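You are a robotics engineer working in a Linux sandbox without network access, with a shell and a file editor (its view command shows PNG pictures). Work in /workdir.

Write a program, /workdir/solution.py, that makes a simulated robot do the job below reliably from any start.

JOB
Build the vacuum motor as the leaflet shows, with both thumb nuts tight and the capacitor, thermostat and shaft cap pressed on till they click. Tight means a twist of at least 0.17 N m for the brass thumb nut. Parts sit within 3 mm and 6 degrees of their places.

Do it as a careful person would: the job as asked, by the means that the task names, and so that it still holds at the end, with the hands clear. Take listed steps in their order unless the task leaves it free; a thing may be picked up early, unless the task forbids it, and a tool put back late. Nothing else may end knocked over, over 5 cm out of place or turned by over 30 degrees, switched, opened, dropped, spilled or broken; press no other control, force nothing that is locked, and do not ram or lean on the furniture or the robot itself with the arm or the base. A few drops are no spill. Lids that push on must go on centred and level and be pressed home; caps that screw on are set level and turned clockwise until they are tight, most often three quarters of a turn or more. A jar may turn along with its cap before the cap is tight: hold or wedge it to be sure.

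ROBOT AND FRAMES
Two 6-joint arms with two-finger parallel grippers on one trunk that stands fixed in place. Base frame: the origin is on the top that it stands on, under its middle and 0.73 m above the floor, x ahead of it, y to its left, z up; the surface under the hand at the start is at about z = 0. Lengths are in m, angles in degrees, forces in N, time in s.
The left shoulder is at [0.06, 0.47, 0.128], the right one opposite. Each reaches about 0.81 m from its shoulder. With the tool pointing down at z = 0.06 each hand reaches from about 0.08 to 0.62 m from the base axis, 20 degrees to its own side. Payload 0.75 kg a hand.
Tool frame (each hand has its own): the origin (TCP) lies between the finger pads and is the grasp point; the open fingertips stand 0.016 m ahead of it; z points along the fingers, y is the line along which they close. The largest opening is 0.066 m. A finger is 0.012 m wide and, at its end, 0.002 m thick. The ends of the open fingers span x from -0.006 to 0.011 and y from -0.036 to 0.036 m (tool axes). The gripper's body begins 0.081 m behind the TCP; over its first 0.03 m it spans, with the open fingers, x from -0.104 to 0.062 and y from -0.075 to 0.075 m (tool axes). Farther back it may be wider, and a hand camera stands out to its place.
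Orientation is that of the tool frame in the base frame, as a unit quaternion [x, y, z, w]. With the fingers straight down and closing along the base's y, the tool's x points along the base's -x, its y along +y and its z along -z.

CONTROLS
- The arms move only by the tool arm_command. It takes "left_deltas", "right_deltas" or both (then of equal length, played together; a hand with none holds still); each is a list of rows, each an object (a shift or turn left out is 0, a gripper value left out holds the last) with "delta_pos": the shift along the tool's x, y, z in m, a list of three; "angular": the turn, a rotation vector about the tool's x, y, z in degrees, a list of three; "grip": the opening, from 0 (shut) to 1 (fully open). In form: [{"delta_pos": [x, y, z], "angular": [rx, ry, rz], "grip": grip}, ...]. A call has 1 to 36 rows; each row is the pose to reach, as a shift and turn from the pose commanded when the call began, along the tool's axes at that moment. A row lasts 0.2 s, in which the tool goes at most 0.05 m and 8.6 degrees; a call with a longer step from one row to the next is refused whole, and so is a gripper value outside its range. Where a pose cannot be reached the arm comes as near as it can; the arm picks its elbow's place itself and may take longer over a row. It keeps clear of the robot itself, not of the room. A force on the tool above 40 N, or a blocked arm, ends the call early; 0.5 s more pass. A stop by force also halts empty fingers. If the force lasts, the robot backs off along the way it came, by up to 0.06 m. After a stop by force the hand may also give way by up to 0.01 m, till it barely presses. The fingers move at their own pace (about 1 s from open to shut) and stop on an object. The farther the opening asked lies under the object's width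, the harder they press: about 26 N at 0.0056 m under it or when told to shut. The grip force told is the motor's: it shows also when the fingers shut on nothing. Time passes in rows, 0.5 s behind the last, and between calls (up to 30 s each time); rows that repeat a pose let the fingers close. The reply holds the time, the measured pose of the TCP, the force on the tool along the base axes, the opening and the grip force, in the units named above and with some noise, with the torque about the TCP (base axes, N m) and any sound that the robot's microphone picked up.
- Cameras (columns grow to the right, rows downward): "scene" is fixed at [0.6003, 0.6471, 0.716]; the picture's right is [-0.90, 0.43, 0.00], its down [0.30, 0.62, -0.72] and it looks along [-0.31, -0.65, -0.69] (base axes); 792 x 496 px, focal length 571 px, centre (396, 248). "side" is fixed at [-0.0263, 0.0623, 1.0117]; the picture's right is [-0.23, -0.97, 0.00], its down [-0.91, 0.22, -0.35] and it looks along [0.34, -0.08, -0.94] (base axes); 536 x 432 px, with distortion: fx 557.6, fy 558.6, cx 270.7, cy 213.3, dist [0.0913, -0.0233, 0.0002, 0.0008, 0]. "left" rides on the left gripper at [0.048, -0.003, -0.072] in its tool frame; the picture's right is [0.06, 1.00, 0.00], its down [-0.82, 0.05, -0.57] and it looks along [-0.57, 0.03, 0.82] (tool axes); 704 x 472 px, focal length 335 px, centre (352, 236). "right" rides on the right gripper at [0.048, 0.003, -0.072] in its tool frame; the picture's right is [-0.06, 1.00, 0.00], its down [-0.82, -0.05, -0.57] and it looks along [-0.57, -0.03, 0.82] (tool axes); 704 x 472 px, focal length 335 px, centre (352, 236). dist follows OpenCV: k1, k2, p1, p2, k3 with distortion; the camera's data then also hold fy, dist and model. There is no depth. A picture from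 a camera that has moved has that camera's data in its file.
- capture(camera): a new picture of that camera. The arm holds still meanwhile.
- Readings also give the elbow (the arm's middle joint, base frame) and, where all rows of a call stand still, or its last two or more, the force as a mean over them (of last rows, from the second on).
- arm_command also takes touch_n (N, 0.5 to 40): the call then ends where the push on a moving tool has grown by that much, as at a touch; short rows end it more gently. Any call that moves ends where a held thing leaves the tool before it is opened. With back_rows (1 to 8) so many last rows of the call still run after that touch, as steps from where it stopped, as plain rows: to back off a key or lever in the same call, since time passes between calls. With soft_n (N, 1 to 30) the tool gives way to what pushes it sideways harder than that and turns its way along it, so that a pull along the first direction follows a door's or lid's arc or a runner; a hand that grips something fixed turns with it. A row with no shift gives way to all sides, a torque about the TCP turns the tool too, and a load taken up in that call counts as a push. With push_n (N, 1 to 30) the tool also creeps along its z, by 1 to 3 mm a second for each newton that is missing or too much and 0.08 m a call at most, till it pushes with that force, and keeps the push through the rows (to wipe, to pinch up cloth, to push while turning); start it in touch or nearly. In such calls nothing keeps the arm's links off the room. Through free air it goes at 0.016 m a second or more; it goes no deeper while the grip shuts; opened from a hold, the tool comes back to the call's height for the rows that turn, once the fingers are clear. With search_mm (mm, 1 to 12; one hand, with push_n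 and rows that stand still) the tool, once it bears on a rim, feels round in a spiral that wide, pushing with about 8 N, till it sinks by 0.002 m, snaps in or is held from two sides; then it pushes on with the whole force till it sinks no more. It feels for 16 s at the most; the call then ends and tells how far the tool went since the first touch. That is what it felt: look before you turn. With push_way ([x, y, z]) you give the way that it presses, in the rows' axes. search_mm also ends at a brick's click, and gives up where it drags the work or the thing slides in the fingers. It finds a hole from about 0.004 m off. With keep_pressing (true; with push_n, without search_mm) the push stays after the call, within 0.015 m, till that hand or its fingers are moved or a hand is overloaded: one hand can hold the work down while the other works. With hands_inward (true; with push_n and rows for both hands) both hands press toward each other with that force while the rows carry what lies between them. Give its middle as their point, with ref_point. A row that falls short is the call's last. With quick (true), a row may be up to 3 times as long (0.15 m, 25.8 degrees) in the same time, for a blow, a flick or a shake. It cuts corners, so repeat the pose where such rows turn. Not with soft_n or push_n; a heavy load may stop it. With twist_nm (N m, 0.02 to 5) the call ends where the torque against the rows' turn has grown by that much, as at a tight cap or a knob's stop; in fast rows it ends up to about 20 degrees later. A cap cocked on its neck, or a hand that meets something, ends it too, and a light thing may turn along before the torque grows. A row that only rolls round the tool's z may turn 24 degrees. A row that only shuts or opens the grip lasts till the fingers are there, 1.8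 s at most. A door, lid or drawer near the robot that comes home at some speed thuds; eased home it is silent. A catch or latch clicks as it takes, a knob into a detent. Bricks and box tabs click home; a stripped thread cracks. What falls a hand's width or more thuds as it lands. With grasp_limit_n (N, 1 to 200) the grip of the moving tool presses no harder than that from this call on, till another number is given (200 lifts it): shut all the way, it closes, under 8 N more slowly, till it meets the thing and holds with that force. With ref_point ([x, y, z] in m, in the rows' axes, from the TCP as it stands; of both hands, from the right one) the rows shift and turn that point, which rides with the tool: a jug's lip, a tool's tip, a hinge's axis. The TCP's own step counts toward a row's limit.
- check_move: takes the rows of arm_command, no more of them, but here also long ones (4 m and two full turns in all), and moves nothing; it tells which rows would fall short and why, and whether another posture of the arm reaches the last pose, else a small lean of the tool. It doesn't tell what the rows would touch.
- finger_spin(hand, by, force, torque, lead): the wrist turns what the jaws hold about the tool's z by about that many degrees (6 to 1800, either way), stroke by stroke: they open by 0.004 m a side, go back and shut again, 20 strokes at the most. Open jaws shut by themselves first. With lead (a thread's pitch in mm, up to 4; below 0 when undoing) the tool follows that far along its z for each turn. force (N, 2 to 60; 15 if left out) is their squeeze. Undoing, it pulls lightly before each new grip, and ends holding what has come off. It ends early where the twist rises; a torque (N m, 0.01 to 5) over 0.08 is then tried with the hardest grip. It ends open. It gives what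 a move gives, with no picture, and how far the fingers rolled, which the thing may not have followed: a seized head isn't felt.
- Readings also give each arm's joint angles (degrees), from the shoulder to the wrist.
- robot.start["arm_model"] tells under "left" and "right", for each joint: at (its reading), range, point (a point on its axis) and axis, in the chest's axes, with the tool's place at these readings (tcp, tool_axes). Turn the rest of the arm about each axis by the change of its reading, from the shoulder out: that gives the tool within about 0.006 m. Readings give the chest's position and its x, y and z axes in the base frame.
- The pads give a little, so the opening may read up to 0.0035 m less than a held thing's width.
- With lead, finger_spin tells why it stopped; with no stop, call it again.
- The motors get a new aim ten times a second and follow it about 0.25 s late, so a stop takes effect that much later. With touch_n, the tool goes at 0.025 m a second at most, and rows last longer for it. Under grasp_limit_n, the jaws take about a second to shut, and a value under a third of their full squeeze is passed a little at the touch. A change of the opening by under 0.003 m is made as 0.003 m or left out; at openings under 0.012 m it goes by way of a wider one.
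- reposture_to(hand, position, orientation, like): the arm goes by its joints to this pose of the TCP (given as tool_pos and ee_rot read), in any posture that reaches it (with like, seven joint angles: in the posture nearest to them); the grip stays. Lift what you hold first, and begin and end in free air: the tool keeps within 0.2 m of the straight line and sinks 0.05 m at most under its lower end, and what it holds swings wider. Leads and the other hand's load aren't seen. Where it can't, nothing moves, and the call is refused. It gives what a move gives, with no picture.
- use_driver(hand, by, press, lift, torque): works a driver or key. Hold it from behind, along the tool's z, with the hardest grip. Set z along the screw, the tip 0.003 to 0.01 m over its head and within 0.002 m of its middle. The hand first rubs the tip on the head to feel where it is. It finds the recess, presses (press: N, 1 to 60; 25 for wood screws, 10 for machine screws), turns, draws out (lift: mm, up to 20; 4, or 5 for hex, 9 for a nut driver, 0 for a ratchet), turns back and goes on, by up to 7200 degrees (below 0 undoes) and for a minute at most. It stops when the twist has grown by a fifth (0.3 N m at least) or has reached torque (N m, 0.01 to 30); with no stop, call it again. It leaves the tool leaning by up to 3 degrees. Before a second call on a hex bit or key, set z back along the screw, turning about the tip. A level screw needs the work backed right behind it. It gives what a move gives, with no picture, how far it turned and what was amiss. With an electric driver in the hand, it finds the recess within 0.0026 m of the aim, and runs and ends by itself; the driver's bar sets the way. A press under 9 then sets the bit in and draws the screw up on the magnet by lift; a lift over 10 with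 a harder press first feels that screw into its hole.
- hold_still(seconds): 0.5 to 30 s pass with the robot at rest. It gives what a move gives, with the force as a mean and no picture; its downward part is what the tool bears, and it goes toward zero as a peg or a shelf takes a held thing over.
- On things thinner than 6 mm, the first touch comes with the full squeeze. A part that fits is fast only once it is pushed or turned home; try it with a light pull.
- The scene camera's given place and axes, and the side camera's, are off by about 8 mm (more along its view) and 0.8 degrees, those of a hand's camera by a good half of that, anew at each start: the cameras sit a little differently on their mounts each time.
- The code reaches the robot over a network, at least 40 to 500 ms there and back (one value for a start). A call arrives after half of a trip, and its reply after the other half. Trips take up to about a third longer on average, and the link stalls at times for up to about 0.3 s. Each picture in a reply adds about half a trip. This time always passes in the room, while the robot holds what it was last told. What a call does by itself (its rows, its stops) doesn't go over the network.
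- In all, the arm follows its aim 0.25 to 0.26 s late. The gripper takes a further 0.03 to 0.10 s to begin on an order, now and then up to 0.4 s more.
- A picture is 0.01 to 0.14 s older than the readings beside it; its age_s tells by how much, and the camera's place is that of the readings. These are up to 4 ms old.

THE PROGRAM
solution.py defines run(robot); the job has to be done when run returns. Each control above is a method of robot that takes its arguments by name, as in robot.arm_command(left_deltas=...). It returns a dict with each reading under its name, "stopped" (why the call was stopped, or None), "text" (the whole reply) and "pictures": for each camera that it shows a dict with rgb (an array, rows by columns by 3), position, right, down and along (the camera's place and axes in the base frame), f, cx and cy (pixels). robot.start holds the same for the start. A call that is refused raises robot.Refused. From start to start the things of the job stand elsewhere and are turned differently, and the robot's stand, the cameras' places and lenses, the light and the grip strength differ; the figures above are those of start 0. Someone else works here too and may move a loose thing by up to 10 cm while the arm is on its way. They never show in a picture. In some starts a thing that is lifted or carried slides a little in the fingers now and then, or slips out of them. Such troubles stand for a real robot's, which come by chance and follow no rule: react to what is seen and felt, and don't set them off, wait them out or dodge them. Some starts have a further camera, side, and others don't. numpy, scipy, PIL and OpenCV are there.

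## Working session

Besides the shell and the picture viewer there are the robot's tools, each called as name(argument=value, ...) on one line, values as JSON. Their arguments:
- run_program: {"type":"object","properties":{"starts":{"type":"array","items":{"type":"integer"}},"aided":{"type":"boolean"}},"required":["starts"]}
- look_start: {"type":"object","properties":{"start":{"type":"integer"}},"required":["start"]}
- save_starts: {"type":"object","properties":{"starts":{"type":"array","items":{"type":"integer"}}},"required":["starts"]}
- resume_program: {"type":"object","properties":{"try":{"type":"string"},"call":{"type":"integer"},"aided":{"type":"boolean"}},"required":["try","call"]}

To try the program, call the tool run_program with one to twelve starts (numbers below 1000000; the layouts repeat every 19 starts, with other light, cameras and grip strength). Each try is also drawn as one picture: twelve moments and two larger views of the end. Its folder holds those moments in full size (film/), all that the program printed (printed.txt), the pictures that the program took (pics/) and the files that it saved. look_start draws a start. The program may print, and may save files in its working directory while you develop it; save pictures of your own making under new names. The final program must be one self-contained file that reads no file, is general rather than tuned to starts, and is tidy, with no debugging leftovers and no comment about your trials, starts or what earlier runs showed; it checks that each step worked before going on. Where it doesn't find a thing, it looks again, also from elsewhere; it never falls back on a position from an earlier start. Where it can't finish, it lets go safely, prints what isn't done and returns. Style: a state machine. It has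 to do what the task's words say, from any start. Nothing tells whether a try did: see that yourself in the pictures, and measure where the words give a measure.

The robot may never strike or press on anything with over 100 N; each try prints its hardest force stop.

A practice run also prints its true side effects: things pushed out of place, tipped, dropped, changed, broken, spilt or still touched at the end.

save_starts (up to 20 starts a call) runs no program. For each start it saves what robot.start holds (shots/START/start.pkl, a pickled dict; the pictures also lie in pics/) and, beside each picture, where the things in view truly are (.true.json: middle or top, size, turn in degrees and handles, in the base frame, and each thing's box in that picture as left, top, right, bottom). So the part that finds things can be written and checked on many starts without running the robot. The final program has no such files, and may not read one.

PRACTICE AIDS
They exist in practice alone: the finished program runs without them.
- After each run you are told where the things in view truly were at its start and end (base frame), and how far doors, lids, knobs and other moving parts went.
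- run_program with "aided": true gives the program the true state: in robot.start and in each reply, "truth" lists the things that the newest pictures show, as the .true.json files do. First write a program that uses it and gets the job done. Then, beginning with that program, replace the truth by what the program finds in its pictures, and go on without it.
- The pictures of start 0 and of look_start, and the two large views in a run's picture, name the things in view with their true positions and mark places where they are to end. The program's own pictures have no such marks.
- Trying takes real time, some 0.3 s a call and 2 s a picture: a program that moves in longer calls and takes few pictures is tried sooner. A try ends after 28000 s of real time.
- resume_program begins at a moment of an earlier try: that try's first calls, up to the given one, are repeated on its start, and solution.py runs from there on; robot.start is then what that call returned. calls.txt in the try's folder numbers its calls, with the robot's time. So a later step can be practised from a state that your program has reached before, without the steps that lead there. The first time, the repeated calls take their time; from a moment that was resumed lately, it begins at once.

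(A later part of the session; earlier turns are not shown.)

```bash
cd /workdir; cat src/60_scene.py src/80_track.py
```

```text
# ---------------------------------------------------------------- what is known of the bench

MAT_TOP = 0.012
MOTOR_PEAKS = np.array([(-STUD, 0, 160), (0, 0, 194), (STUD, 0, 160)]) * MM
SIGHT = unit(np.array([-0.24, 0, 1]))
SIGHT_IN_PICTURE = np.array([0, -0.2, 1])


def thinned(points, spacing):
    return points[np.unique(np.round(points / spacing).astype(np.int64) @ [1, 1 << 12, 1 << 24], return_index=True)[1]]


class Scene:
    """The things, the growing motor and the arms' errors, which are estimated with the housing's place."""

    def __init__(self, arms):
        self.arms = arms
        self.things, self.failed = [], []
        self.built = [(shape, np.eye(4)) for shape in [HOUSING] + RODS]
        self.housing = None
        self.mat = np.array([[0.15, -0.45], [0.50, 0.45]])
        self.place = np.zeros(3)
        self.doubt = np.diag(np.r_[Arm.ERROR_SPREAD, Arm.ERROR_SPREAD, 30, 30, 10] ** 2)
        self.fixtures = [post(0, 0, 0.025, 0, 0.45), post(0, 0, 0.055, 0, 0.025)] + [
            post(*arm.shoulder[:2], radius, low, high) for arm in arms
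            for radius, low, high in ((0.115, 0, 0.024), (0.075, 0.024, 0.17))]
        self.keep_out = [post(*arm.shoulder[:2], 0.112, 0.024, 0.19) for arm in arms] + [post(0, 0, 0.06, 0.024, 0.45)]

    @staticmethod
    def housing_at(place):
        return pose(about(Z, place[2]), (place[0] * MM, place[1] * MM, MAT_TOP))

    def other(self, arm):
        return self.arms[arm is self.arms[0]]

    def put_housing(self, frame, doubt=(30, 30, 10)):
        self.housing = frame
        self.place = np.r_[frame[:2, 3] / MM, heading(frame[:3, 0])]
        self.doubt[-3:], self.doubt[:, -3:] = 0, 0
        self.doubt[-3:, -3:] = np.diag(np.square(doubt))

    def find_housing(self, picture, stir=0.0, least=0.5, learn=True, **options):
        """Fits the motor in a picture, given how many millimetres it may have moved, and learns from the fit."""
        arm, size = picture.arm, len(Arm.ERROR_SPREAD)
        first = self.arms.index(arm) * size
        state = np.r_[self.arms[0].errors, self.arms[1].errors, self.place]

        def predict(change):
            values = state + change
            return inverse(arm.tool_at(picture.joints, values[first:first + size]) @ arm.mount) @ self.housing_at(values[-3:])

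        doubt = self.doubt + np.diag(np.r_[np.zeros(2 * size), stir, stir, stir] ** 2)
        found, change, doubt = fit_and_learn(picture, self.built, predict, doubt, lambda _: variance(0.4, 0.2), **options)
        if found.score < least or found.shown < 0.2:
            return None
        if learn:
            self.arms[0].errors, self.arms[1].errors, self.place = np.split(state + change, [size, 2 * size])
            self.doubt, self.housing = doubt, self.housing_at(self.place)
        return found

    def find_motor(self, pictures):
        """Finds the motor again in pictures of the bench: where it stood, or else pushed and turned."""
        def facing(place):
            return sorted(pictures, key=lambda picture: angle_between(apply(inverse(picture.camera), place), SIGHT_IN_PICTURE))

        before, centre, trials = self.housing, apply(self.housing, DECK * MM * Z), []
        if any([self.find_housing(picture, stir, slide=20, tries=18) for stir, picture in zip((5, 1, 1), facing(centre))]):
            return
        for place, yaw in itertools.product((centre, find_deck(pictures, self)), range(-64, 65, 8)):
            picture = facing(place)[0]
            to_camera, frame = inverse(picture.camera), pose(about(Z, yaw) @ before[:3, :3], (*place[:2], MAT_TOP))
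            found = fit(picture, self.built, to_camera @ frame, certainty(10, (1, 1, 4), to_camera[:3, :3]), slide=60, tries=3)
            trials.append((found.score * min(found.shown, 0.5), picture.camera @ found.frame))
        self.put_housing(max(trials, key=lambda trial: trial[0])[1], (10, 10, 4))
        if not self.calibrate(facing(apply(self.housing, DECK * MM * Z))[:4]):
            self.put_housing(before)

    def shows(self, picture, shape, seat):
        """Whether a picture shows a part at its seat on the motor."""
        screens = [(shape, inverse(picture.camera) @ self.housing @ seat)]
        motor = (self.find_housing(picture, stir=2, least=0.42, tries=9, screens=screens)
                 or self.find_housing(picture, stir=8, slide=45, tries=36))
        if motor is None:
            return False
        expected, screens = motor.frame @ seat, [(member, motor.frame @ place) for member, place in self.built]
        found = fit(picture, [(shape, np.eye(4))], expected, certainty(1.2, 1.5), screens, tries=9)
        return found.score > 0.5 and found.shown > 0.4 and np.linalg.norm(gap(expected @ shift(*shape.centre), found.frame @ shift(*shape.centre))[:3]) < 0.003

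    def calibrate(self, pictures):
        """Learns from the clearest pictures first; returns in how many the housing was found."""
        fits = [(self.find_housing(picture, slide=60, tries=45, learn=False), picture) for picture in pictures]
        ranked = sorted((pair for pair in fits if pair[0]), key=lambda pair: -pair[0].score)
        return sum(bool(self.find_housing(picture, slide=60, tries=45, least=0.58)) for _, picture in ranked)

    def ground(self, points, margin=0.0):
        """The height of the table or the mat under the points."""
        flat = np.asarray(points)[..., :2]
        return MAT_TOP * ((flat > self.mat[0] - margin) & (flat < self.mat[1] + margin)).all(-1)

    def sunk(self, points):
        """How deep the deepest of the points lies in the mat."""
        return np.c_[points[:, :2] - self.mat[0], self.mat[1] - points[:, :2], MAT_TOP - points[:, 2]].min(1).max()

    def bodies(self):
        return [(shape, self.housing @ place) for shape, place in self.built]

    def obstacles(self, ignore=()):
        clouds = [apply(thing.frame, thing.kind.shape.cloud) for thing in self.things if thing not in ignore]
        motor = [apply(self.housing @ place, shape.cloud) for shape, place in self.built if self.housing is not None]
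        return thinned(np.vstack(clouds + motor + self.fixtures + self.keep_out), 0.003)

    def headroom(self, points):
        """How far points stay above the bench and short of the leaflet that leans behind the mat."""
        leaflet = (self.mat[1, 0] + 0.015 - points[..., 0]) * 0.88 + points[..., 2] * 0.47
        return np.minimum(points[..., 2] - self.ground(points, 0.003), leaflet).min(-1)

    def clearance(self, arm, tool, opening, obstacles, load=None):
        """The least distances from the room of the fingers, and of the gripper's body, the forearm and a (shape, pose) load."""
        fingers, body = hand_distances(obstacles, tool, opening)
        finger_corners, body_corners = hand_corners(opening)
        fingers = min(fingers, self.headroom(apply(tool, finger_corners)) + 0.002)
        body = min(body, self.headroom(apply(tool, body_corners)))
        if self.housing is not None:
            body = min(body, arm.forearm_distance(tool, apply(self.housing, MOTOR_PEAKS)))
        if load:
            shape, frame = load[0], tool @ load[1]
            outside = abs((obstacles - frame[:3, 3]) @ frame[:3, :3] - shape.centre) - (shape.box[1] - shape.centre)
            body = min(body, outside.T.max(0).min(), self.headroom(apply(frame, shape.cloud)))
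        return fingers, body

    def way_out(self, arm, tool, opening, obstacles, load=None):
        """Joint readings along a straight way from a tight place into free air, or None."""
        tight = min(self.clearance(arm, tool, opening, obstacles, load))
        if tight > 0.02:
            return []
        for way in [Z, -tool[:3, 2]] + [unit(up * Z + about(Z, side)[:, 0]) for up in (1, 0.2) for side in range(0, 360, 45)]:
            tools = np.array([shift(*way * length) @ tool for length in np.arange(0.012, 0.2, 0.012)])
            spare = arm.spare(arm.backward(tools))
            for count, each in enumerate(tools):
                room = min(self.clearance(arm, each, opening, obstacles, load))
                if spare[count] < 0 or room < max(tight - 0.0015, min(0.7 * tight, 0.01)):
                    break
                if room > 0.024:
                    return [arm.joints_for(passed) for passed in tools[:count + 1]]
        return None

    def route(self, arm, goal, opening, load=None):
        """Legs of joint readings that lead to a tool pose clear of everything, or None."""
        obstacles = np.vstack([self.obstacles(), self.other(arm).cloud()])
        out, into = (self.way_out(arm, tool, opening, obstacles, load) or [] for tool in (arm.tool, goal))
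        into = into[::-1] + [arm.joints_for(goal)]
        start, end = ([arm.joints] + out)[-1], into[0]
        nooks = [(tool[:3, 3], min(self.clearance(arm, tool, opening, obstacles, load))) for tool in map(arm.tool_at, (start, end))]
        if nooks[1][1] < 0.002:
            return None

        def clear(joints):
            tool = arm.tool_at(joints)
            needed = min(room - 0.002 + 0.08 * np.linalg.norm(tool[:3, 3] - place) for place, room in nooks)
            return min(self.clearance(arm, tool, opening, obstacles, load)) > min(needed, 0.017)

        def free(a, b):
            count = math.ceil(abs(b - a).max() / 1.5) + 1
            return all(clear(a + share * (b - a)) for share in sorted(np.arange(1, count + 1) / count, key=lambda share: abs(share - 0.5)))

        def raised(joints, height):
            tool = arm.tool_at(joints)
            inward = unit((arm.shoulder - tool[:3, 3]) * [1, 1, 0])
            for back in (0, 0.02, 0.04, 0.07, 0.1) if height else ():
                higher = arm.joints_for(shift(*(inward * back + Z * height)) @ tool)
                if arm.spare(higher) > -2 and abs(higher - joints).max() < 60:
                    return [higher]
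            return []

        hubs = [np.r_[joints[0], -22, 100, 0, 85, joints[5]] for joints in (start, end)]
        plain = ([start] + raised(start, up) + middle + raised(end, down) + [end]
                 for up, down in sorted(itertools.product((0, 0.05, 0.11, 0.2), repeat=2), key=sum) for middle in ([], hubs))
        path = next((path for path in plain if all(map(free, path, path[1:]))), None) or groped(start, end, hubs, free)
        return path and [leg for leg in (out, path[1:], into[1:]) if leg]


def groped(start, end, hubs, free):
    """A path through joint space, or None: trees of free steps grow from both ends until they meet."""
    chance, trees, weights = np.random.default_rng(0), ([[start]], [[end]]), np.array([1, 1, 1, 0.5, 0.5, 0.3])

    def nearest(tree, joints):
        return tree[np.linalg.norm((np.array([branch[-1] for branch in tree]) - joints) * weights, axis=1).argmin()]

    for attempt in range(3000):
        side = attempt % 2
        middle = (start, end)[side] + chance.random() * (hubs[chance.integers(2)] - (start, end)[side])
        aim = np.clip(middle + chance.normal(size=6) * 12 / weights, Arm.LOWEST + 3, Arm.HIGHEST - 3)
        branch = nearest(trees[side], aim)
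        joints = branch[-1] + (aim - branch[-1]) * min(1, chance.choice((3, 12)) / np.linalg.norm((aim - branch[-1]) * weights))
        if free(branch[-1], joints):
            trees[side].append(branch + [joints])
            other = nearest(trees[1 - side], joints)
            if free(joints, other[-1]):
                steps, path = (branch + [joints] + other[::-1])[::1 - 2 * side], [start]
                while len(steps) > 1:
                    steps = steps[next((k for k in range(len(steps) - 1, 1, -1) if free(steps[0], steps[k])), 1):]
                    path.append(steps[0])
                return path
    return None


def viewpoint(arm, target, distance, axes, sight=SIGHT):
    """The tool pose that shows the target along a line of sight; the usual one passes just beyond the fingertips."""
    return pose(axes, target - axes @ (distance * sight + arm.mount[:3, 3]))


# ---------------------------------------------------------------- following a held part

SURE_FIT = 0.56


def sight_noise(frame, slender=False):
    """How far a good fit may be off: little across the line of sight, more along it, most for slender things."""
    shifts = np.array([0.6, 0.6, 50 if slender else 6]) * np.linalg.norm(frame[:3, 3])
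    return variance(shifts, 2 if slender else 0.3, swing(Z, frame[:3, 3]))


class Carry:
    """A part in the fingers, and where its goal lies as the arm that holds it reckons.

    The unknowns are four poses: the part's in the hand, that of the goal on a perfect motor,
    that of the other hand's camera, and the play of the member that the part meets at the goal.
    """

    def __init__(self, scene, move):
        self.scene, self.arm, self.kind, self.grasp = scene, move.arm, move.source.kind, move.grasp
        self.held, self.spot, self.eye, self.play = inverse(move.grasp.frame), scene.housing, np.eye(4), np.eye(4)
        self.place, self.members, self.mates = np.eye(4), [], []
        self.doubt = np.zeros((24, 24))
        self.loosen(2.0, 4.0)

    @property
    def part(self):
        return self.arm.tool @ self.held

    @property
    def goal(self):
        return self.spot @ self.play

    @property
    def offset(self):
        """The part's pose as seen from its goal."""
        return inverse(self.goal) @ self.part

    @property
    def holds(self):
        return self.arm.width > 0.4 * self.grasp.width

    def loosen(self, slide, swivel):
        """Allows for the part having slid and swivelled between the pads."""
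        pinch = TIP - 0.004 * Z - self.held[:3, 3]
        self.doubt[:6, :6] += variance(np.array([1, 0.15, 1]) * slide, np.array([0.3, 1, 0.3]) * swivel, pivot=pinch)

    def drift(self, millimetres):
        """Allows for the housing having been pushed, and for the arm not having moved quite as it read."""
        self.doubt[6:12, 6:12] += variance(millimetres, 0.3 * millimetres)

    def aim_at(self, place, mates):
        """Takes a place on the housing as the goal."""
        self.spot, self.place, self.play, self.mates = self.spot @ inverse(self.place) @ place, place, np.eye(4), mates
        self.members = [(shape, inverse(place) @ seat) for shape, seat in self.scene.built]
        self.doubt[6:], self.doubt[:, 6:] = 0, 0
        self.doubt[6:12, 6:12] = variance(3, 1)
        if ARMATURE in mates:
            self.doubt[18:, 18:] = variance(0.4, (0.8, 0.8, 0.01), pivot=(0.05 - place[2, 3]) * Z)
        elif mates:
            self.doubt[18:, 18:] = variance(0.5, (0.2, 0.2, 0.7), pivot=inverse(place)[:3, 3] * [1, 1, 0])

    def measure(self, picture, body, least=0.4, **options):
        """Fits the "part", the "motor" or the "mate" in a picture and learns from that; returns the score, or 0 for a poor fit."""
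        tool, own = self.arm.tool, picture.arm is self.arm

        def predict(change, body=body):
            held, spot, eye, play = (nudge(*pair) for pair in zip((self.held, self.spot, self.eye, self.play), change.reshape(4, 6)))
            return inverse(tool @ self.arm.mount if own else eye) @ {"part": tool @ held, "motor": spot, "mate": spot @ play}[body]

        pieces = [("part", self.kind.shape, np.eye(4))] + [
            ("mate" if shape in self.mates else "motor", shape, seat) for shape, seat in self.members]
        frames = {name: predict(np.zeros(24), name) for name in ("part", "motor", "mate")}
        members = [(shape, seat) for name, shape, seat in pieces if name == body]
        screens = [(shape, frames[name] @ seat) for name, shape, seat in pieces if name != body]
        screens += [] if own else hand_at(frames["part"] @ inverse(self.held), self.grasp.width)
        noise = functools.partial(sight_noise, slender=body == "mate")
        found, change, doubt = fit_and_learn(picture, members, predict, self.doubt, noise, screens=screens, **options)
        if found.score < least or found.shown < 0.15:
            return 0
        self.held, self.spot, self.eye, self.play = (
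            nudge(*pair) for pair in zip((self.held, self.spot, self.eye, self.play), change.reshape(4, 6)))
        self.doubt = doubt
        return found.score

    def guess(self):
        """A copy in which to try another account of a picture."""
        other = copy.copy(self)
        other.doubt = self.doubt.copy()
        return other

    def check(self, picture):
        """Finds the part in its own hand's picture, whether it has stayed put in the fingers or slid down."""
        if not self.holds:
            raise Trouble("the part is not in the fingers")
        to_camera = inverse(self.arm.tool @ self.arm.mount)
        motor = [(shape, to_camera @ self.spot @ seat) for shape, seat in self.members]
        if hidden(apply(to_camera @ self.part, self.kind.shape.cloud[::9]), motor).mean() > 0.5:
            return self.loosen(0.7, 1.5)
        before = self.guess()
        self.loosen(0.3, 1)
        best = self.measure(picture, "part", least=0.33, tries=9)
        for drop in (0, 0.005, 0.01):
            if drop == 0 or best < SURE_FIT:
                slid = before.guess()
                slid.loosen(3, 6)
                slid.held = shift(*-drop * self.arm.tool[2, :3]) @ slid.held
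                score = slid.measure(picture, "part", slide=30, tries=24)
                if score > best + 0.05:
                    best, self.__dict__ = score, vars(slid)
        if not best:
            raise Trouble("the part is not in the fingers")

    def observe(self, picture, spread, slide=0, **options):
        """The scores of the motor and, in the other hand's picture, the part. spread is how unsure that camera's place is."""
        own = picture.arm is self.arm
        if not own:
            self.eye = self.spot @ inverse(self.scene.housing @ self.place) @ picture.camera
            self.doubt[12:18], self.doubt[:, 12:18] = 0, 0
            self.doubt[12:18, 12:18] = variance(spread, spread / 4)
        motor = self.measure(picture, "motor", slide=slide, **options)
        if motor and self.mates:
            self.measure(picture, "mate", tries=9)
        return [motor] if own else [motor, motor and self.measure(picture, "part", slide=slide / 2, **options)]

    def watch(self, picture):
        """Learns from a picture of either hand, seeking farther if things are not where expected; returns whether it showed the motor."""
        lost = self.guess()
        scores = self.observe(picture, 4, tries=9)
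        if min(scores) < SURE_FIT:
            lost.drift(7)
            others = lost.observe(picture, 8, slide=45, least=0.48, tries=27)
            if sum(others) > sum(scores) + 0.06:
                scores, self.__dict__ = others, vars(lost)
        return scores[0] > 0

    def tool_for(self, frame, grasp=None):
        """The tool pose that brings the part to a pose; a round part leaves the hand turned as it is, or as a grasp has it."""
        if not self.kind.period:
            part = self.part if grasp is None else frame @ grasp @ self.held
            frame = pose(swing(part[:3, 2], frame[:3, 2]) @ part[:3, :3], frame[:3, 3])
        return frame @ inverse(self.held)

    def tool_at(self, height, aside=(0, 0)):
        """The tool pose that holds the part upright at a height above the goal."""
        return self.tool_for(self.spot @ pose(about(Z, heading(self.play[:3, 0])), self.play[:3, 3] + [*aside, height]))

    def coaxial(self):
        """The tool pose with the fingertips at the goal and the wrist's axis upright, or as nearly so as the arm reaches."""
        wrist = self.arm.wrist_at(self.arm.tool)
        axes = swing(wrist[:3, 2], -self.spot[:3, 2]) @ wrist[:3, :3]
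        return self.arm.within_reach(pose(axes, self.goal[:3, 3] - axes[:, 2] * TIP[2]) @ inverse(wrist) @ self.arm.tool)

    def room(self, tools, opening):
        """How far the hand stays from the motor at each of some poses."""
        motor = np.vstack([apply(self.spot @ seat, shape.cloud) for shape, seat in self.members])
        return np.array([hand_distances(motor, tool, opening).min() for tool in tools])

    def sweep(self, opening):
        """The ends of the nearest range of angles through which the wrist can roll well clear of the motor."""
        joints, rolls = self.arm.joints, np.arange(-162, 163, 3)
        room = self.room([self.arm.tool_at(np.r_[joints[:5], roll]) for roll in rolls], opening)
        free = room > np.clip(0.6 * room.max(), 0.002, 0.0045)
        ranges = [rolls[run] for run, in ndimage.find_objects(ndimage.label(free)[0])]
        return min(ranges, key=lambda each: abs(each - joints[5]).min(), default=joints[5:])[[0, -1]]

    def take_nut(self, roll):
        """Lets go of a nut and grips it again with the wrist rolled to an angle."""
        self.arm.regrip(roll, self.grasp.width + ELBOWROOM)
        if self.arm.width < self.grasp.width - 0.0035:
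            raise Trouble("the nut is not between the fingers")

    def sink(self, height, aside, slack):
        """Lowers the part to a height above the goal, with a little more push if it lags; returns whether it got there."""
        self.arm.glide(self.tool_at(height, aside), pace=0.004, free=False)
        if 0 < self.offset[2, 3] - height - slack < 0.0025:
            self.arm.shove(0.003)
        return self.offset[2, 3] < height + slack

    @property
    def bottomed(self):
        """Whether the part is through its gate and the fingers, resting on the motor, can take it no deeper."""
        return self.offset[2, 3] < -0.0012 and self.room([self.arm.tool], self.grasp.width)[0] < 0.001

    def way_up(self, step):
        """How far the part has to rise to be free of the motor."""
        return max(step.gates[0][0] + HOVER + step.place[2, 3] - self.place[2, 3] - self.offset[2, 3], 0) if self.members else 0


def lookout(scene, arm, target, blockers, obstacles, unlike=()):
    """Tool poses from which the arm's camera has a free view of some points, the best first.

    blockers are (shape, pose) bodies that may hide them; unlike are lines of sight that are known already.
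    The higher the points are, the more room the picture leaves for what is under them.
    """
    middle, options = target.mean(0), []
    dip = 12 + 120 * middle[2]
    for distance, slant, aside in itertools.product((0.17, 0.2, 0.24, 0.29), (34, 48, 62), range(-60, 61, 20)):
        towards = heading(middle - arm.shoulder) + aside
        tool = viewpoint(arm, middle, distance, tool_axes(slant - dip, towards), about(Y, -dip)[:, 2])
        joints = arm.joints_for(tool)
        if arm.spare(joints) > 2 and min(scene.clearance(arm, tool, OPENING, obstacles)) > 0.02:
            to_camera, line = inverse(tool @ arm.mount), about(Z, towards)[:, 0]
            covered = hidden(apply(to_camera, target), [(shape, to_camera @ frame) for shape, frame in blockers]).mean()
            likeness = max([(unit(line[:2]) @ unit(known[:2])) ** 2 for known in unlike], default=0)
            options.append((2 * covered + likeness + 5 * distance + abs(aside) / 150 + abs(slant - 53) / 60, tool))
    return [tool for _, tool in sorted(options, key=lambda option: option[0])]
```

```bash
cd /workdir; cat src/70_plan.py src/75_steps.py src/35_kinds.py; cat fake.py; cat harness.py; cat off.py
```

```text
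# ---------------------------------------------------------------- choosing arm, grasp and resting places

class Grasp:
    """A way to hold a part: frame is the tool's pose in the part's frame, bite how far the tips pass the pinch."""

    def __init__(self, grip, lean, bite):
        y, z, closing, width = grip
        axes = swing(Y, closing) @ tool_axes(lean, 0)
        self.frame = pose(axes, np.array([0, y, z]) * MM - axes @ (TIP - bite * MM * Z))
        self.width, self.lean = width * MM, lean
        self.cost = (5 - bite) / 6


@functools.lru_cache(maxsize=None)
def grasps_of(kind):
    leans = [lean for lean in range(-180, 180, 5) if lean % 10 == 0 or abs(lean) in (5, 45, 135)]
    grasps = [Grasp(grip, lean, bite) for grip in kind.grips for lean in leans for bite in (5, 3, 1)]
    return [grasp for grasp in grasps if hand_distances(kind.shape.cloud, grasp.frame, grasp.width + 0.003).min() > 0]


def round_about(obstacles, place):
    """The obstacles that matter to a hand at a place; the farther ones are thinned out."""
    away = np.linalg.norm(obstacles[:, :2] - place[:2], axis=1)
    close = (away < 0.07) & (obstacles[:, 2] > place[2] - 0.025)
    return np.vstack([obstacles[close], thinned(obstacles[~close & (away < 0.26)], 0.008)])


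class Site:
    """A place at which a part is taken or left: the hand must be free there and up to rise above it.

    A choice is the index of an arm and a grasp. Its cost is a hopeful guess until it has been settled.
    """

    def __init__(self, scene, kind, frame, obstacles, rise=0.045, slack=0.014, least=0.002, leans=(-58, 58), roll=168):
        self.scene, self.kind, self.frame, self.obstacles = scene, kind, frame, obstacles
        self.rise, self.slack, self.least = rise, slack, least
        self.choices, self.frames, self.stances = list(itertools.product(scene.arms, grasps_of(kind))), frame @ kind.twins(), {}
        tools = self.frames @ np.array([grasp.frame for grasp in grasps_of(kind)])[:, None]
        self.strains = np.vstack([self.strains_of(arm, tools, leans, roll) for arm in scene.arms])
        self.costs = self.strains.min(1) + 0.4

    def opening(self, grasp):
        return min(grasp.width + self.slack, OPENING)

    def strains_of(self, arm, tools, leans, roll):
        """For each grasp and each of the part's like poses, how awkward it is for the arm; infinite if out of reach."""
        lean, askew = np.degrees(np.arctan2(-tools[..., 2, 0], -tools[..., 2, 2])), abs(tools[..., 2, 1])
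        usable = (lean > leans[0] - 2) & (lean < leans[1] + 2) & (askew < 0.55)
        joints = arm.joints_for(np.array([tools[usable], shift(z=self.rise) @ tools[usable]]), 1)
        spare, (twist, _, rolled) = arm.spare(joints).min(0), abs(joints[0, :, 3:].T)
        strains = 2 * askew + abs(lean - leans[1] / 5) / (10 + 1.2 * leans[1]) + np.where(usable, 0, np.inf)
        strains[usable] += np.where((spare > 2) & (rolled < roll), 4 / np.maximum(spare, 1) + twist / 120 + rolled / 500, np.inf)
        return strains.astype(np.float32)

    def settle(self, choice):
        """Finds the best of the part's like poses for a choice, and its true cost; returns whether that was news."""
        if choice in self.stances:
            return False
        (arm, grasp), strains = self.choices[choice], self.strains[choice]
        self.costs[choice], self.stances[choice] = np.inf, None
        for twin in np.argsort(strains):
            if strains[twin] + 0.4 < self.costs[choice]:
                tool = self.frames[twin] @ grasp.frame
                cost, over = strains[twin] + self.crowding(arm, tool, grasp), shift(z=self.rise) @ tool
                if cost < self.costs[choice]:
                    cost += 2 * (self.scene.way_out(arm, over, self.opening(grasp), self.obstacles) is None)
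                if cost < self.costs[choice]:
                    self.costs[choice], self.stances[choice] = cost, self.frames[twin]
        return True

    def crowding(self, arm, tool, grasp):
        fingers = body = 1.0
        for height in np.linspace(0, self.rise, 2 + int(self.rise / 0.04)):
            fingers, body = np.minimum((fingers, body), self.scene.clearance(arm, shift(z=height) @ tool, self.opening(grasp), self.obstacles))
            if fingers < self.least - 0.0015 or body < 0.003:
                return math.inf
        return 0.002 / (fingers - self.least + 0.002) + 0.003 / body + (0.006 / body) ** 3


class Move:
    """One arm takes a part at one site and leaves it at another."""

    def __init__(self, source, choice, target):
        self.source, self.choice, self.target = source, choice, target
        self.arm, self.grasp = source.choices[choice]
        self.start, self.end = source.stances.get(choice), target.stances.get(choice)
        self.cost = self.grasp.cost + source.costs[choice] + target.costs[choice]


def hopeful_chain(source, stops, goal, dislikes):
    """The cheapest moves from the source to the goal, by the costs as they are known so far."""
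    sites = [goal] + stops
    costs, onward = np.array([site.costs for site in sites]), np.r_[0, np.full(len(stops), np.inf)]
    for _ in range(4):
        in_hand = dislikes + (costs + onward[:, None]).min(0)
        onward[1:] = (costs[1:] + in_hand).min(1)
    chain, site = [], source
    while site is not goal and (site.costs + in_hand).min() < np.inf:
        choice = (site.costs + in_hand).argmin()
        chain.append(Move(site, choice, sites[(costs[:, choice] + onward).argmin()]))
        site = chain[-1].target
    return chain


def best_chain(source, stops, goal, toll):
    """Settles the costs along the hopeful chain until it holds. Each move costs a toll, and more if its like has failed."""
    failures = [sum(used is arm and abs(failed.lean - grasp.lean) < 12 for used, failed in source.scene.failed) for arm, grasp in source.choices]
    dislikes = np.float32([toll + grasp.cost for _, grasp in source.choices]) + np.float32(failures)
    while True:
        chain = hopeful_chain(source, stops, goal, dislikes)
        ends = [(site, move.choice) for move in chain for site in (move.source, move.target)]
        if not any(site.settle(choice) for site, choice in ends[-1:] + ends):
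            return chain


def free_spots(scene, thing, obstacles, count=5):
    """Places on the bench with the most room for the part and for the hand, not near each other."""
    grid = np.mgrid[0.10:0.46:0.012, -0.36:0.36:0.012].reshape(2, -1).T
    room, elbowroom = (cKDTree(points[:, :2]).query(grid)[0] for points in (obstacles, obstacles[obstacles[:, 2] > 0.1]))
    edge = abs(np.minimum(grid - scene.mat[0], scene.mat[1] - grid).min(1))
    reach = np.min([np.linalg.norm(grid - arm.shoulder[:2], axis=1) for arm in scene.arms], 0)
    size = min(thing.kind.shape.radius, 0.05)
    worth = np.minimum(room - size, 0.055) - 0.06 * abs(grid[:, 1]) + 0.2 * np.minimum(reach - 0.3, 0) + np.minimum(elbowroom - 0.1, 0) / 2
    worth[(edge < size + 0.012) | (room < size + 0.012)] = -np.inf
    spots = []
    while len(spots) < count and worth.max() > -np.inf:
        spots.append(grid[worth.argmax()])
        worth[np.linalg.norm(grid - spots[-1], axis=1) < 0.09] = -np.inf
    return spots


def rests(scene, kind, spot, obstacles):
    """The sites at which a part can be put down at a spot, upright or on its side."""
    shape, obstacles = kind.shape, round_about(obstacles, np.r_[spot, 0])
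    plan = cKDTree(obstacles[:, :2])
    for rotation in itertools.chain(*kind.postures(30)):
        cloud = (shape.cloud - shape.centre) @ rotation.T
        cloud += [*spot, scene.ground(spot) - cloud[:, 2].min()]
        level = np.ptp(scene.ground(cloud[cloud[:, 2] < cloud[:, 2].min() + 0.014], 0.006)) == 0
        if rotation[2, 2] > -0.01 and level and plan.query(cloud[::4, :2])[0].min() > 0.01:
            yield Site(scene, kind, pose(rotation, cloud[0] - rotation @ shape.cloud[0]), obstacles)


def next_move(scene, thing, goal, toll):
    """The move that takes a part to its goal or, if no grasp suits both ends, to a better resting place."""
    obstacles = scene.obstacles([thing])
    sunk = 0 if thing.slant else scene.ground(thing.centre) - apply(thing.frame, thing.kind.shape.cloud)[:, 2].min()
    source = Site(scene, thing.kind, shift(z=np.clip(sunk, -0.004, 0.012)) @ thing.frame, round_about(obstacles, thing.frame[:3, 3]))
    chain = best_chain(source, [], goal, toll)
    if not chain or chain[0].cost > goal.costs.min() + 3 + toll:
        stops = [site for spot in free_spots(scene, thing, obstacles) for site in rests(scene, thing.kind, spot, obstacles)]
        chain = best_chain(source, stops, goal, toll)
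    return chain[0] if chain else None


# ---------------------------------------------------------------- the leaflet

HOVER = 0.018
THREAD_START = 0.006
ELBOWROOM = 0.006
FREE_TURNING, MOST_TURNING = 1600, 4000
# Twists as the wrist reads them, some 0.04 N m over what the nut gets. Each further tug at a snug nut asks for less.
SNUG_TWIST, TIGHT_TWISTS = 0.12, (0.31, 0.27, 0.24, 0.22, 0.21)


class Step:
    """A part goes to a place on the housing.

    On its way down something has to enter at each gate: a height above the place, and the members that it meets there.
    """

    def __init__(self, name, place, gates, yaw=0, ending="rest", leans=(-50, 50), drop=0):
        self.kind, self.ending, self.leans = KINDS[name], ending, leans
        self.place = pose(about(Z, yaw), np.array(place) * MM)
        self.gates, self.drop = [(height * MM, mates) for height, mates in gates], drop * MM

    def site(self, scene, thing):
        frame = scene.housing @ shift(z=self.drop) @ self.place
        return Site(scene, self.kind, frame, round_about(scene.obstacles([thing]), frame[:3, 3]),
                    self.gates[0][0] + HOVER, 0.007, 0.0005, self.leans, 110 if self.ending == "screw" else 168)


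STEPS = [
    Step("thermostat", (27, -41.8, DECK), [(5.5, [])], ending="click", leans=(-30, 30)),
    Step("capacitor", (-26, -40.9, DECK), [(5.7, [])], ending="click", leans=(-30, 30)),
    Step("bearing", (0, 0, DECK), [(4.6, [])], drop=2),
    *[Step("steel spacer", (s * STUD, 0, DECK), [(114, [rod])]) for s, rod in zip(SIDES, RODS)],
    Step("field coil", (0, 0, 69), [(82, RODS)]),
    Step("armature", (0, 0, 32), [(73, [COIL]), (24, [])], leans=(-56, 56)),
    Step("brush plate", (0, 0, 98.2), [(77, [ARMATURE]), (60, RODS), (22.5, [])]),
    *[Step("brush", (0, s * PIN, 120.4), [(11.5, [PLATE])], yaw=90 - 90 * s) for s in SIDES],
    *[Step("nylon spacer", (s * STUD, 0, 120.4), [(37.6, [rod])]) for s, rod in zip(SIDES, RODS)],
    Step("end bracket", (0, 0, 139.4), [(52.6, [ARMATURE]), (18.6, RODS)]),
    *[Step("thumb nut", (s * STUD, 0, 145.2), [(12.8, [rod])], ending="screw", leans=(0, 10)) for s, rod in zip(SIDES, RODS)],
    Step("bearing", (0, 0, 145.2), [(46.8, [ARMATURE]), (4.7, [BRACKET])], drop=2),
    Step("fan", (0, 0, 158), [(34, [ARMATURE])]),
    Step("shaft cap", (0, 0, 182), [(10, [ARMATURE])], ending="click", leans=(-30, 30))]
class Kind:
    """A sort of part.

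    It looks the same after a turn by period about its z (0: by any angle) and, if it flips, upside down.
    It can rest with any of ups pointing up. keys are the paints that give it away.
    Each grip is the y and z of a place to pinch, the axis along which the fingers close, and the width there.
    Its weight in newtons is given where the arm sags under it.
    """

    def __init__(self, name, count, shape, keys, ups, grips, period=0, flips=False, weight=0):
        self.name, self.count, self.shape, self.keys = name, count, shape, keys
        self.ups, self.grips, self.period, self.flips, self.weight = ups, grips, period, flips, weight
        self.over = shift(*shape.centre) @ pose(about(Y, 180)) @ shift(*-shape.centre)

    def postures(self, step):
        """For each way in which it can rest on a level top, rotations that cover its headings."""
        for up in self.ups:
            full = (self.period or step) if abs(up[2]) > 0.99 else 180 if self.flips and self.period < 360 else 360
            yield [about(Z, yaw) @ swing(up, Z) for yaw in np.arange(0, full, step)]

    @functools.lru_cache(maxsize=None)
    def twins(self, step=10):
        """The poses, in its own frame, in which it looks as it did."""
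        turns = [pose(about(Z, angle)) for angle in np.arange(0, 360, self.period or step)]
        return np.array(turns + [twin @ self.over for twin in turns if self.flips])

    def nearest_twin(self, frame, other):
        """Of the poses that look like the frame, the one that is turned least from the other."""
        twins = frame @ self.twins()
        twin = twins[np.argmax((twins[:, :3, :3] * other[:3, :3]).sum((1, 2)))]
        return twin if self.period else pose(swing(other[:3, 2], twin[:3, 2]) @ other[:3, :3], twin[:3, 3])

    def difference(self, a, b):
        """By how many degrees two of its poses differ visibly."""
        return math.degrees(np.linalg.norm(gap(self.nearest_twin(a, b), b)[3:]))


class Thing:
    """A loose part; slant tells by how many degrees it is propped up on the mat's edge, mark how sure its top is."""

    def __init__(self, kind, frame, slant=0, mark=0.0):
        self.kind, self.frame, self.slant, self.mark = kind, frame, slant, mark

    @property
    def centre(self):
        return apply(self.frame, self.kind.shape.centre)

    @property
    def marked(self):
        """Whether its top is known, which for the capacitor takes a look at its print."""
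        return self.kind.shape is not CAPACITOR or self.mark > 0.04


KINDS = {kind.name: kind for kind in (
    Kind("thermostat", 1, THERMOSTAT, ("black", "steel"), (Z, -Z, X), [(0, 18, Y, 15.6)]),
    Kind("capacitor", 1, CAPACITOR, ("yellow",), (Z, X, Y), [(0, 19, Y, 12.5), (0, 19, X, 20), (0, 12, Z, 24), (0, 12, -Z, 24)], 180),
    Kind("bearing", 2, BEARING, ("red", "steel"), (Z, X), [(0, 10.5, Y, 26)], 0, True),
    Kind("steel spacer", 2, SPACER, ("steel",), (Z, X), [(0, 23, Y, 16)], 0, True),
    Kind("field coil", 1, COIL, ("copper",), (Z, Y), [(0, 22, Y, 55.4)], 180, True, 2.5),
    Kind("armature", 1, ARMATURE, ("copper",), (X,), [(0, 91, Y, 22.3), (0, 55, Y, 35.6)], weight=2.5),
    Kind("brush plate", 1, PLATE, ("brown",), (Z, -Z), [(33, 23, X, 24.2), (33, 23, -X, 24.2)], 180),
    Kind("brush", 2, BRUSH, ("brass",), (Z, X), [(-9, 13, X, 16), (-9, 13, -X, 16)], 360, True),
    Kind("nylon spacer", 2, NYLON, ("white",), (Z, X), [(0, 12, Y, 16)], 0, True),
    Kind("end bracket", 1, BRACKET, ("grey",), (Z, -Z), [(0, 9, Y, 53.4)], 180),
    Kind("thumb nut", 2, NUT, ("brass",), (Z, -Z, X), [(0, 17, Y, 22)]),
    Kind("fan", 1, FAN, ("white",), (Z, -Z), [(0, 20.5, Y, 19.2)], 45),
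    Kind("shaft cap", 1, CAP, ("red",), (Z, -Z, X), [(0, 10, Y, 17.2)]),
    Kind("stand", 1, STAND, ("wood",), (Z,), []))}
"kinematic dry run of the whole job on a surveyed layout: fake.py RUN [seed]"
from off import *
import time,copy,traceback
< truncated lines 271-277 >
...a *a:None
    for k,v in vars(m.Job.__new__(m.Job)).items(): pass
    job.robot=types.SimpleNamespace(Refused=Refused)
    out=[];clock=[0.0]
    m.Arm.aim_for=lambda a,q,way=0,push=0:q
    for a in job.arms: a.sag=np.zeros(6)
    def send(a,aims,grip=None):
        for q in aims:
            if a.spare(q-a.sag)<-7: out.append(f'LIMIT{np.round(q-a.sag)}');break
        a.aim=aims[-1];a.joints=a.aim-a.sag;clock[0]+=0.2*len(aims)+0.8
        g=np.ravel(grip)[-1] if grip is not None else None
        if g is not None: a.width=g if g>0 else job.move.grasp.width
    def follow(a,path,pace=0.04,grip=None,free=True):
        aims=[];at=a.joints
        for q in path: aims+=a.rows_between(at+a.sag,q+a.sag,pace);at=q
        end=a.joints_for(m.nudge(a.tool_at(path[-1]),np.r_[rng.normal(size=3)*[.0005,.0005,.0008]*(seed>0),0,0,0]))
        send(a,aims+[end+a.sag],grip)
    m.Arm.send=send;m.Arm.follow=follow;m.Arm.glide=m._glide;m.Arm.shove=m._shove
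    def jump(a,tool): a.joints=a.joints_for(tool);a.lose_aim()
    m.Arm.jump=jump
    def look(a): clock[0]+=1;return types.SimpleNamespace(arm=a,camera=a.tool@a.mount,joints=a.joints)
    m.Arm.look=look
    m.Arm.press=lambda a,*x,**o:a.sounds.append('snap')
    def examine(job,last):
        t=job.thing;f=m.Thing(t.kind,t.frame.copy(),t.slant,1.0);f.lead=1
        if not hasattr(t,'seen') and seed:
            C=m.shift(*t.centre);f.frame=m.shift(*rng.normal(size=2)*.0015)@C@m.pose(m.about(m.Z,rng.normal()*3))@m.inverse(C)@t.frame
        if t.slant==48 and t.kind.name=='brush': f.slant=0;f.frame=m.shift(-.008)@m.pose(m.swing(f.frame[:3,2],m.Z)@f.frame[:3,:3],f.frame[:3,3])
        if not f.slant: f.frame=m.shift(z=job.scene.ground(f.centre)-m.apply(f.frame,t.kind.shape.cloud)[:,2].min()+rng.normal()*.001*(seed>0))@f.frame
        if t.kind.shape is m.CAPACITOR and t.mark==0 and rng.random()<.5 and abs(t.frame[2,2])<.5: f.frame=f.frame@t.kind.over
        return f
    m.Job.examine=examine
    _lo=m.lookout
    def lookout(*a): v=_lo(*a);out.extend([f'views{len(v)}']*(len(v)<3));return v
    m.lookout=lookout
    m.Carry.check=lambda c,p:None;m.Carry.watch=lambda c,p:True;m.Job.watch=lambda j:None
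    m.Carry.sink=lambda c,h,aside,slack:(c.arm.glide(c.tool_at(h,aside),pace=.004,free=False),True)[1]
    m.Scene.shows=lambda *a:True;m.Scene.find_motor=lambda *a:None;m.Job.take_stock=lambda *a:True
    def screw(job):
        a=job.carry.arm;out.append(f'sweep{job.sweep[1]-job.sweep[0]:.0f}');s=job.sweep[0]+rng.random()*(job.sweep[1]-job.sweep[0]);a.send([np.r_[a.aim[:5],s]]);return job.release
    m.Job.screw=screw
    _g=m.groped
    def groped(*a): t=time.process_time();p=_g(*a);out.append(f'RRT{p and len(p)}:{time.process_time()-t:.0f}s');return p
    m.groped=groped
    for t in job.scene.things:
        if not t.slant and job.scene.ground(t.centre)>0 and t.centre[2]<.012: t.frame=m.shift(z=.012)@t.frame
    if prep: prep(m,job)
    state=job.choose;t0=time.process_time();slow=0;troubles=0
    while state and state.__name__!='report':
        name=state.__name__;t=time.process_time();kind=job.todo[0].kind.name if job.todo else ''
        if stop and stop(job,name): return m,job
        if name=='study': out.append('STUDY')
        if name=='choose': out.append('| '+kind[:7])
        try: state=state()
        except m.Trouble as e:
            out.append(f'[{name}! {e}]');job.troubles.append(str(e));troubles+=1
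            if verbose and troubles>skip: return m,job,out
            if troubles>4: break
            state=job.recover
        if name=='plan' and job.move: mv=job.move;out.append(f"{mv.arm.name[0]}{mv.grasp.lean}{'*' if mv.target is job.goal else ''}"+(f'({mv.cost:.0f})' if mv.cost>5.5 else ''))
        t=time.process_time()-t
        if t>6: out.append(f'<{name} {t:.0f}s>')
    print(run,seed,f'cpu{time.process_time()-t0:.0f} sim{clock[0]:.0f}',' '.join(out),flush=True)
    return m,job,out
if __name__=='__main__':
    for a in sys.argv[2:]: dry(a,int(sys.argv[1]))


# ======== DEV HARNESS
import pickle, io, os, time, traceback, json
np.set_printoptions(precision=1, suppress=True, linewidth=200)
class Proxy:
    def __init__(s, r, n=0): s._r, s.n, s.t, s.start, s.Refused = r, n, 0, r.start, r.Refused
    def __getattr__(s, k):
        f = getattr(s._r, k)
        def call(**kw):
            s.n += 1; out = f(**kw); s.t = out.get('t', s.t); s.last = out
            odd = [l for l in out['text'].split('\n') if not re.match(r't:|left_|right_|chest |(left|right) joints allow', l)]
            if k != 'capture' and (out.get('stopped') or odd): LOG('  !', k, out.get('stopped'), odd)
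            return out
        return call
def _shared():
    d = {}
    for k, v in list(globals().items()):
        if isinstance(v, (Shape, Hull)) or (isinstance(v, type) and k[0].isupper() and v.__module__ == Job.__module__): d['g:' + k] = v
    for i, v in enumerate(RODS): d[f'r:{i}'] = v
    for k, v in KINDS.items(): d['k:' + k] = v
    for i, v in enumerate(STEPS): d[f's:{i}'] = v
    return d
def _new(cls): return cls.__new__(cls)
def snapshot(obj, path):
    ids = {id(v): k for k, v in _shared().items()}; ids[id(_new)] = 'new'
    class P(pickle.Pickler):
        def persistent_id(s, o):
            if isinstance(o, Proxy): return 'robot'
            if isinstance(o, Picture): return 'none'
            return ids.get(id(o))
        def reducer_override(s, o):
            if id(type(o)) in ids and not isinstance(o, BaseException):
                st = dict(o.__dict__)
                if isinstance(o, Job): st['pictures'] = []
                if isinstance(o, Site): st.update(strains=None, choices=None, stances={}, obstacles=None)
                if isinstance(o, Arm): st['reply'] = {k: v for k, v in st['reply'].items() if k != 'pictures'}
                return _new, (type(o),), st
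            return NotImplemented
    with open(path, 'wb') as f: P(f).dump(obj)
def unsnap(path, robot):
    d = {**_shared(), 'robot': robot, 'none': None, 'new': _new}
    class U(pickle.Unpickler):
        def persistent_load(s, k): return d[k]
    return U(open(path, 'rb')).load()
_log = []
def LOG(*a):
    with open('log.txt', 'a') as f: print(ROBOT.n, f'{ROBOT.t:.0f}s', *a, file=f)
def mm(v): return np.round(np.asarray(v) * 1e3, 1)
def show_pose(F): return f'{mm(F[:3,3])} {np.round(np.degrees(turn_vector(F[:3,:3])),1)}'
def draw(picture, bodies, name):
    k = 2; im = cv2.resize(picture.rgb, None, fx=k, fy=k, interpolation=cv2.INTER_CUBIC)
    for j, (mem, fr, scr) in enumerate(bodies):
        P, T = visible_edges(picture, mem, fr, scr, limit=1500); uv = picture.project(apply(fr, P))
        for u, v in (uv[picture.in_view(uv)] + .5) * k - .5:
            cv2.circle(im, (int(round(u * 16)), int(round(v * 16))), 11, [(255, 0, 255), (0, 255, 255)][j % 2], -1, cv2.LINE_AA, 4)
    os.makedirs('dbg', exist_ok=True); cv2.imwrite(f'dbg/{name}.jpg', im[..., ::-1])
_fal = fit_and_learn; _drawn = [None, []]
def fit_and_learn(picture, members, predict, doubt, noise, **o):
    out = _fal(picture, members, predict, doubt, noise, **o)
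    if len(doubt) < 30:
        if _drawn[0] is not picture: _drawn[:] = picture, []
        _drawn[1].append((members, out[0].frame, o.get('screens', ())))
        draw(picture, _drawn[1], f'{ROBOT.n:04d}_{picture.arm.name}')
        LOG(f'    fit {picture.arm.name[0]} n{len(members)} {out[0].score:.2f} shown {out[0].shown:.2f} d', mm(gap(predict(np.zeros(len(doubt))), out[0].frame)[:3]))
    return out
_exam = Job.examine
def examine(job, last):
    o = _exam(job, last); draw(o.view, [([(o.kind.shape, np.eye(4))], inverse(o.view.camera) @ o.frame, ())], f'{ROBOT.n:04d}_{o.view.arm.name}')
    LOG(f'    seen {o.kind.name} q{o.quality:.2f} lead {o.lead:.2f} n{len(job.pictures)} at', mm(o.centre), 'moved', mm(o.centre - job.thing.centre), f'{o.kind.difference(o.frame, job.thing.frame):.0f}deg tilt {angle_between(o.frame[:3,2],Z):.0f}', f'mark {o.mark:.2f}' if o.mark else ''); return o
Job.examine = examine
def wrap_state(name):
    f = getattr(Job, name)
    def g(self):
        os.makedirs('snap', exist_ok=True); snapshot((self, name), f'snap/{ROBOT.n}.pkl') if not os.path.exists(f'snap/{ROBOT.n}.pkl') else None
        if STOP(self, name) or time.time() > LIMIT[0] or LIMIT[1] > 12: LOG('ABORT'); raise KeyboardInterrupt
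        try: out = f(self)
        except (Trouble, ROBOT.Refused) as t: LIMIT[1] += 1; LOG('  TROUBLE', t); print('TROUBLE', ROBOT.n, self.todo[0].kind.name if self.todo else '', name, t); raise
        if name in ('screw', 'tighten'):
            a = self.carry.arm; w = inverse(self.carry.goal) @ a.wrist_at(a.tool) @ shift(z=TIP[2]); LOG(f'   stroke sw{np.ptp(self.sweep):.0f} {self.turned:.0f} tips{mm(w[:3,3])} w{a.width*1e3:.1f} tw', *TW); TW.clear()
        if name == 'plan' and self.move: mv = self.move; LOG('  move', mv.arm.name, 'lean', mv.grasp.lean, mm(mv.grasp.width), f'cost {mv.cost:.1f}', 'goal' if mv.target is self.goal else mm(mv.end[:3, 3]))
        return out
    g.__name__ = name; setattr(Job, name, g)
_glide, _press, _watch = Arm.glide, Arm.press, Job.watch
def state_of(a):
    r = a.reply; c = JOB.carry
    return (f"off {show_pose(c.offset)} " if c and c.members and c.arm is a else '') + f"F{r[a.name+'_contact_force']} M{r[a.name+'_moment']} w{a.width*1e3:.1f} {r['stopped'] or ''} {a.sounds or ''}"
def glide(a, goal, **o):
    out = _glide(a, goal, **o); g = gap(goal @ shift(*TIP), a.tool @ shift(*TIP))
    LOG('   glide', a.name[0], 'miss', mm(g[:3]), np.degrees(g[3:]).round(1), state_of(a)); return out
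def press(a, goal, force, **o):
    out = _press(a, goal, force, **o); LOG('   press', force, state_of(a)); return out
def watch(job):
    out = _watch(job); c = job.carry; LOG('  WATCH', show_pose(c.offset), 'play', show_pose(c.play), 'held', show_pose(c.grasp.frame @ c.held)); return out
_send = Arm.send
def send(a, aims, grip=None):
    q0, a0, sag = a.joints.copy(), a.aim.copy(), a.lag.copy(); out = _send(a, aims, grip); r = a.reply
    with open('sends.pkl', 'ab') as f: pickle.dump((ROBOT.n, a.name, q0, a0, np.array(aims), a.joints.copy(), sag, r[a.name + '_contact_force'], r[a.name + '_moment'], ROBOT.t, out), f)
    return out
Arm.send = send
TW = []
_grip = Arm.grip
def grip(a, o):
    b = a.tool; _grip(a, o)
    if o == 0 and JOB.move: LOG('   gripped miss', mm(gap(JOB.move.start @ JOB.move.grasp.frame @ shift(*TIP), a.tool @ shift(*TIP))[:3]), f'w{a.width*1e3:.1f}')
Arm.grip = grip
_shove, _shows, _check, _pot = Arm.shove, Scene.shows, Carry.check, print_on_top
_wring = Arm.wring
def wring(a, roll):
    out = _wring(a, roll); TW.append(f'{out*100:.0f}'); return out
Arm.wring = wring
def shove(a, goal): _shove(a, goal); LOG('   shove', state_of(a))
_fit = fit; _last = [None]
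def fit(*a, **o): _last[0] = (_fit(*a, **o), a); return _last[0][0]
def shows(sc, picture, shape, seat):
    out = _shows(sc, picture, shape, seat); f, a = _last[0]
    if len(a[1]) == 1:
        _drawn[1].append((a[1], f.frame, a[4])); draw(picture, _drawn[1], f'{ROBOT.n:04d}_{picture.arm.name}')
        LOG(f'  SHOWS {picture.arm.name[0]} {out} {f.score:.2f} shown {f.shown:.2f}', show_pose(inverse(a[2] @ shift(*shape.centre)) @ f.frame @ shift(*shape.centre)))
    else: LOG(f'  SHOWS {picture.arm.name[0]} no motor {f.score:.2f} shown {f.shown:.2f}')
    return out
def check(c, picture):
    before = c.held; _check(c, picture); LOG('  CHECK held', show_pose(c.grasp.frame @ c.held), f'w{c.arm.width*1e3:.1f}', 'SLID' if np.linalg.norm(gap(before @ shift(*c.kind.shape.centre), c.held @ shift(*c.kind.shape.centre))[:3]) > 0.0025 else '')
Arm.shove, Scene.shows, Carry.check = shove, shows, check
Arm.glide, Arm.press, Job.watch = glide, press, watch
def STOP(job, name): return False
def PREP(job): pass
LIMIT = [time.time() + 130 * 60, 0]
def run(robot):
    global ROBOT, JOB
    src = open('/workdir/src/90_job.py').read().split('--- states', 1)[1]
    names = set(re.findall(r'def (\w+)\(self\):', src)) & (set(re.findall(r'self\.(\w+)\b(?!\()', open('/workdir/src/90_job.py').read())) | {'survey'})
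    for name in names: wrap_state(name)
    try:
        if robot.start['t'] > 0.5:
            d, n = open('/workdir/resume.txt').read().split(); ROBOT = Proxy(robot, int(n))
            job, state = unsnap(f'/workdir/runs/{d}/snap/{n}.pkl', ROBOT)
        else:
            ROBOT = Proxy(robot); job, state = Job(ROBOT), 'survey'
        for a in job.arms: vars(a).setdefault('lag', np.zeros(6)); vars(a).setdefault('burden', 0); vars(a).setdefault('skew', np.zeros(6)); vars(a).setdefault('told', a.forward(a.joints))
        for k, v in dict(doubts=[], snug=False, tight=False, tugs=0).items(): vars(job).setdefault(k, v)
        JOB = job; PREP(job)
        job.run(getattr(job, state))
    except KeyboardInterrupt: pass
    except Exception: LOG(traceback.format_exc()); print(traceback.format_exc()[-400:])
    print('calls', ROBOT.n, 't', ROBOT.t)
"offline: load src+harness, restore a snapshot"
from dev import *
import sys,types
def boot(run,n):
    mod=types.ModuleType('sol');sys.modules['sol']=mod;g=mod.__dict__
    for f in sorted(glob.glob('/workdir/src/*.py'))+['/workdir/harness.py']: exec(compile(open(f).read(),f,'exec'),g)
    g['LOG']=lambda *a:print(*a)
    g['ROBOT']=types.SimpleNamespace(n=0,t=0)
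    d=sorted(glob.glob(f'/workdir/runs/{run}*'))[0]
    job,state=g['unsnap'](f'{d}/snap/{n}.pkl',None);g['JOB']=job
    for a in job.arms: vars(a).setdefault('lag', np.zeros(6)); vars(a).setdefault('burden', 0); vars(a).setdefault('skew', np.zeros(6)); vars(a).setdefault('told', a.forward(a.joints))
    return mod,job,d
def picture(m,job,d,name,width=None):
    f=glob.glob(f'{d}/pics/{name}*.png')[0][:-4];a=job.arms['right' in f.split('/')[-1]]
    p=m.Picture(load(f),a);p.joints=a.backward(p.read@m.inverse(a.nominal_mount));p.width=width or a.width
    return a.mask_fingers(p)
def picfile(d,n):
    "the picture of call n"
    caps=[int(l.split()[0]) for l in open(d+'/calls.txt') if 'capture' in l]
    fs=[f for f in sorted(glob.glob(d+'/pics/*.png'),key=lambda f:int(f.split('/')[-1].split('_')[0])) if not f.split('/')[-1].startswith('000_')]
    return dict(zip(caps[::-1],fs[::-1]))[n][:-4]
def pic(m,job,d,n,width=None):
    f=picfile(d,n);a=job.arms['right' in f.split('/')[-1]]
    p=m.Picture(load(f),a);p.joints=a.backward(p.read@m.inverse(a.nominal_mount));p.width=width or a.width
    return a.mask_fingers(p)
def all_pics(m,job,d,upto):
    out=[]
    for f in sorted(glob.glob(d+'/pics/*.png')):
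        k=int(f.split('/')[-1].split('_')[0])
        if 0<k<=upto:
            a=job.arms['right' in f.split('/')[-1]];p=m.Picture(load(f[:-4]),a);p.joints=a.backward(p.read@m.inverse(a.nominal_mount));p.width=.066;out.append(a.mask_fingers(p))
    return out
```

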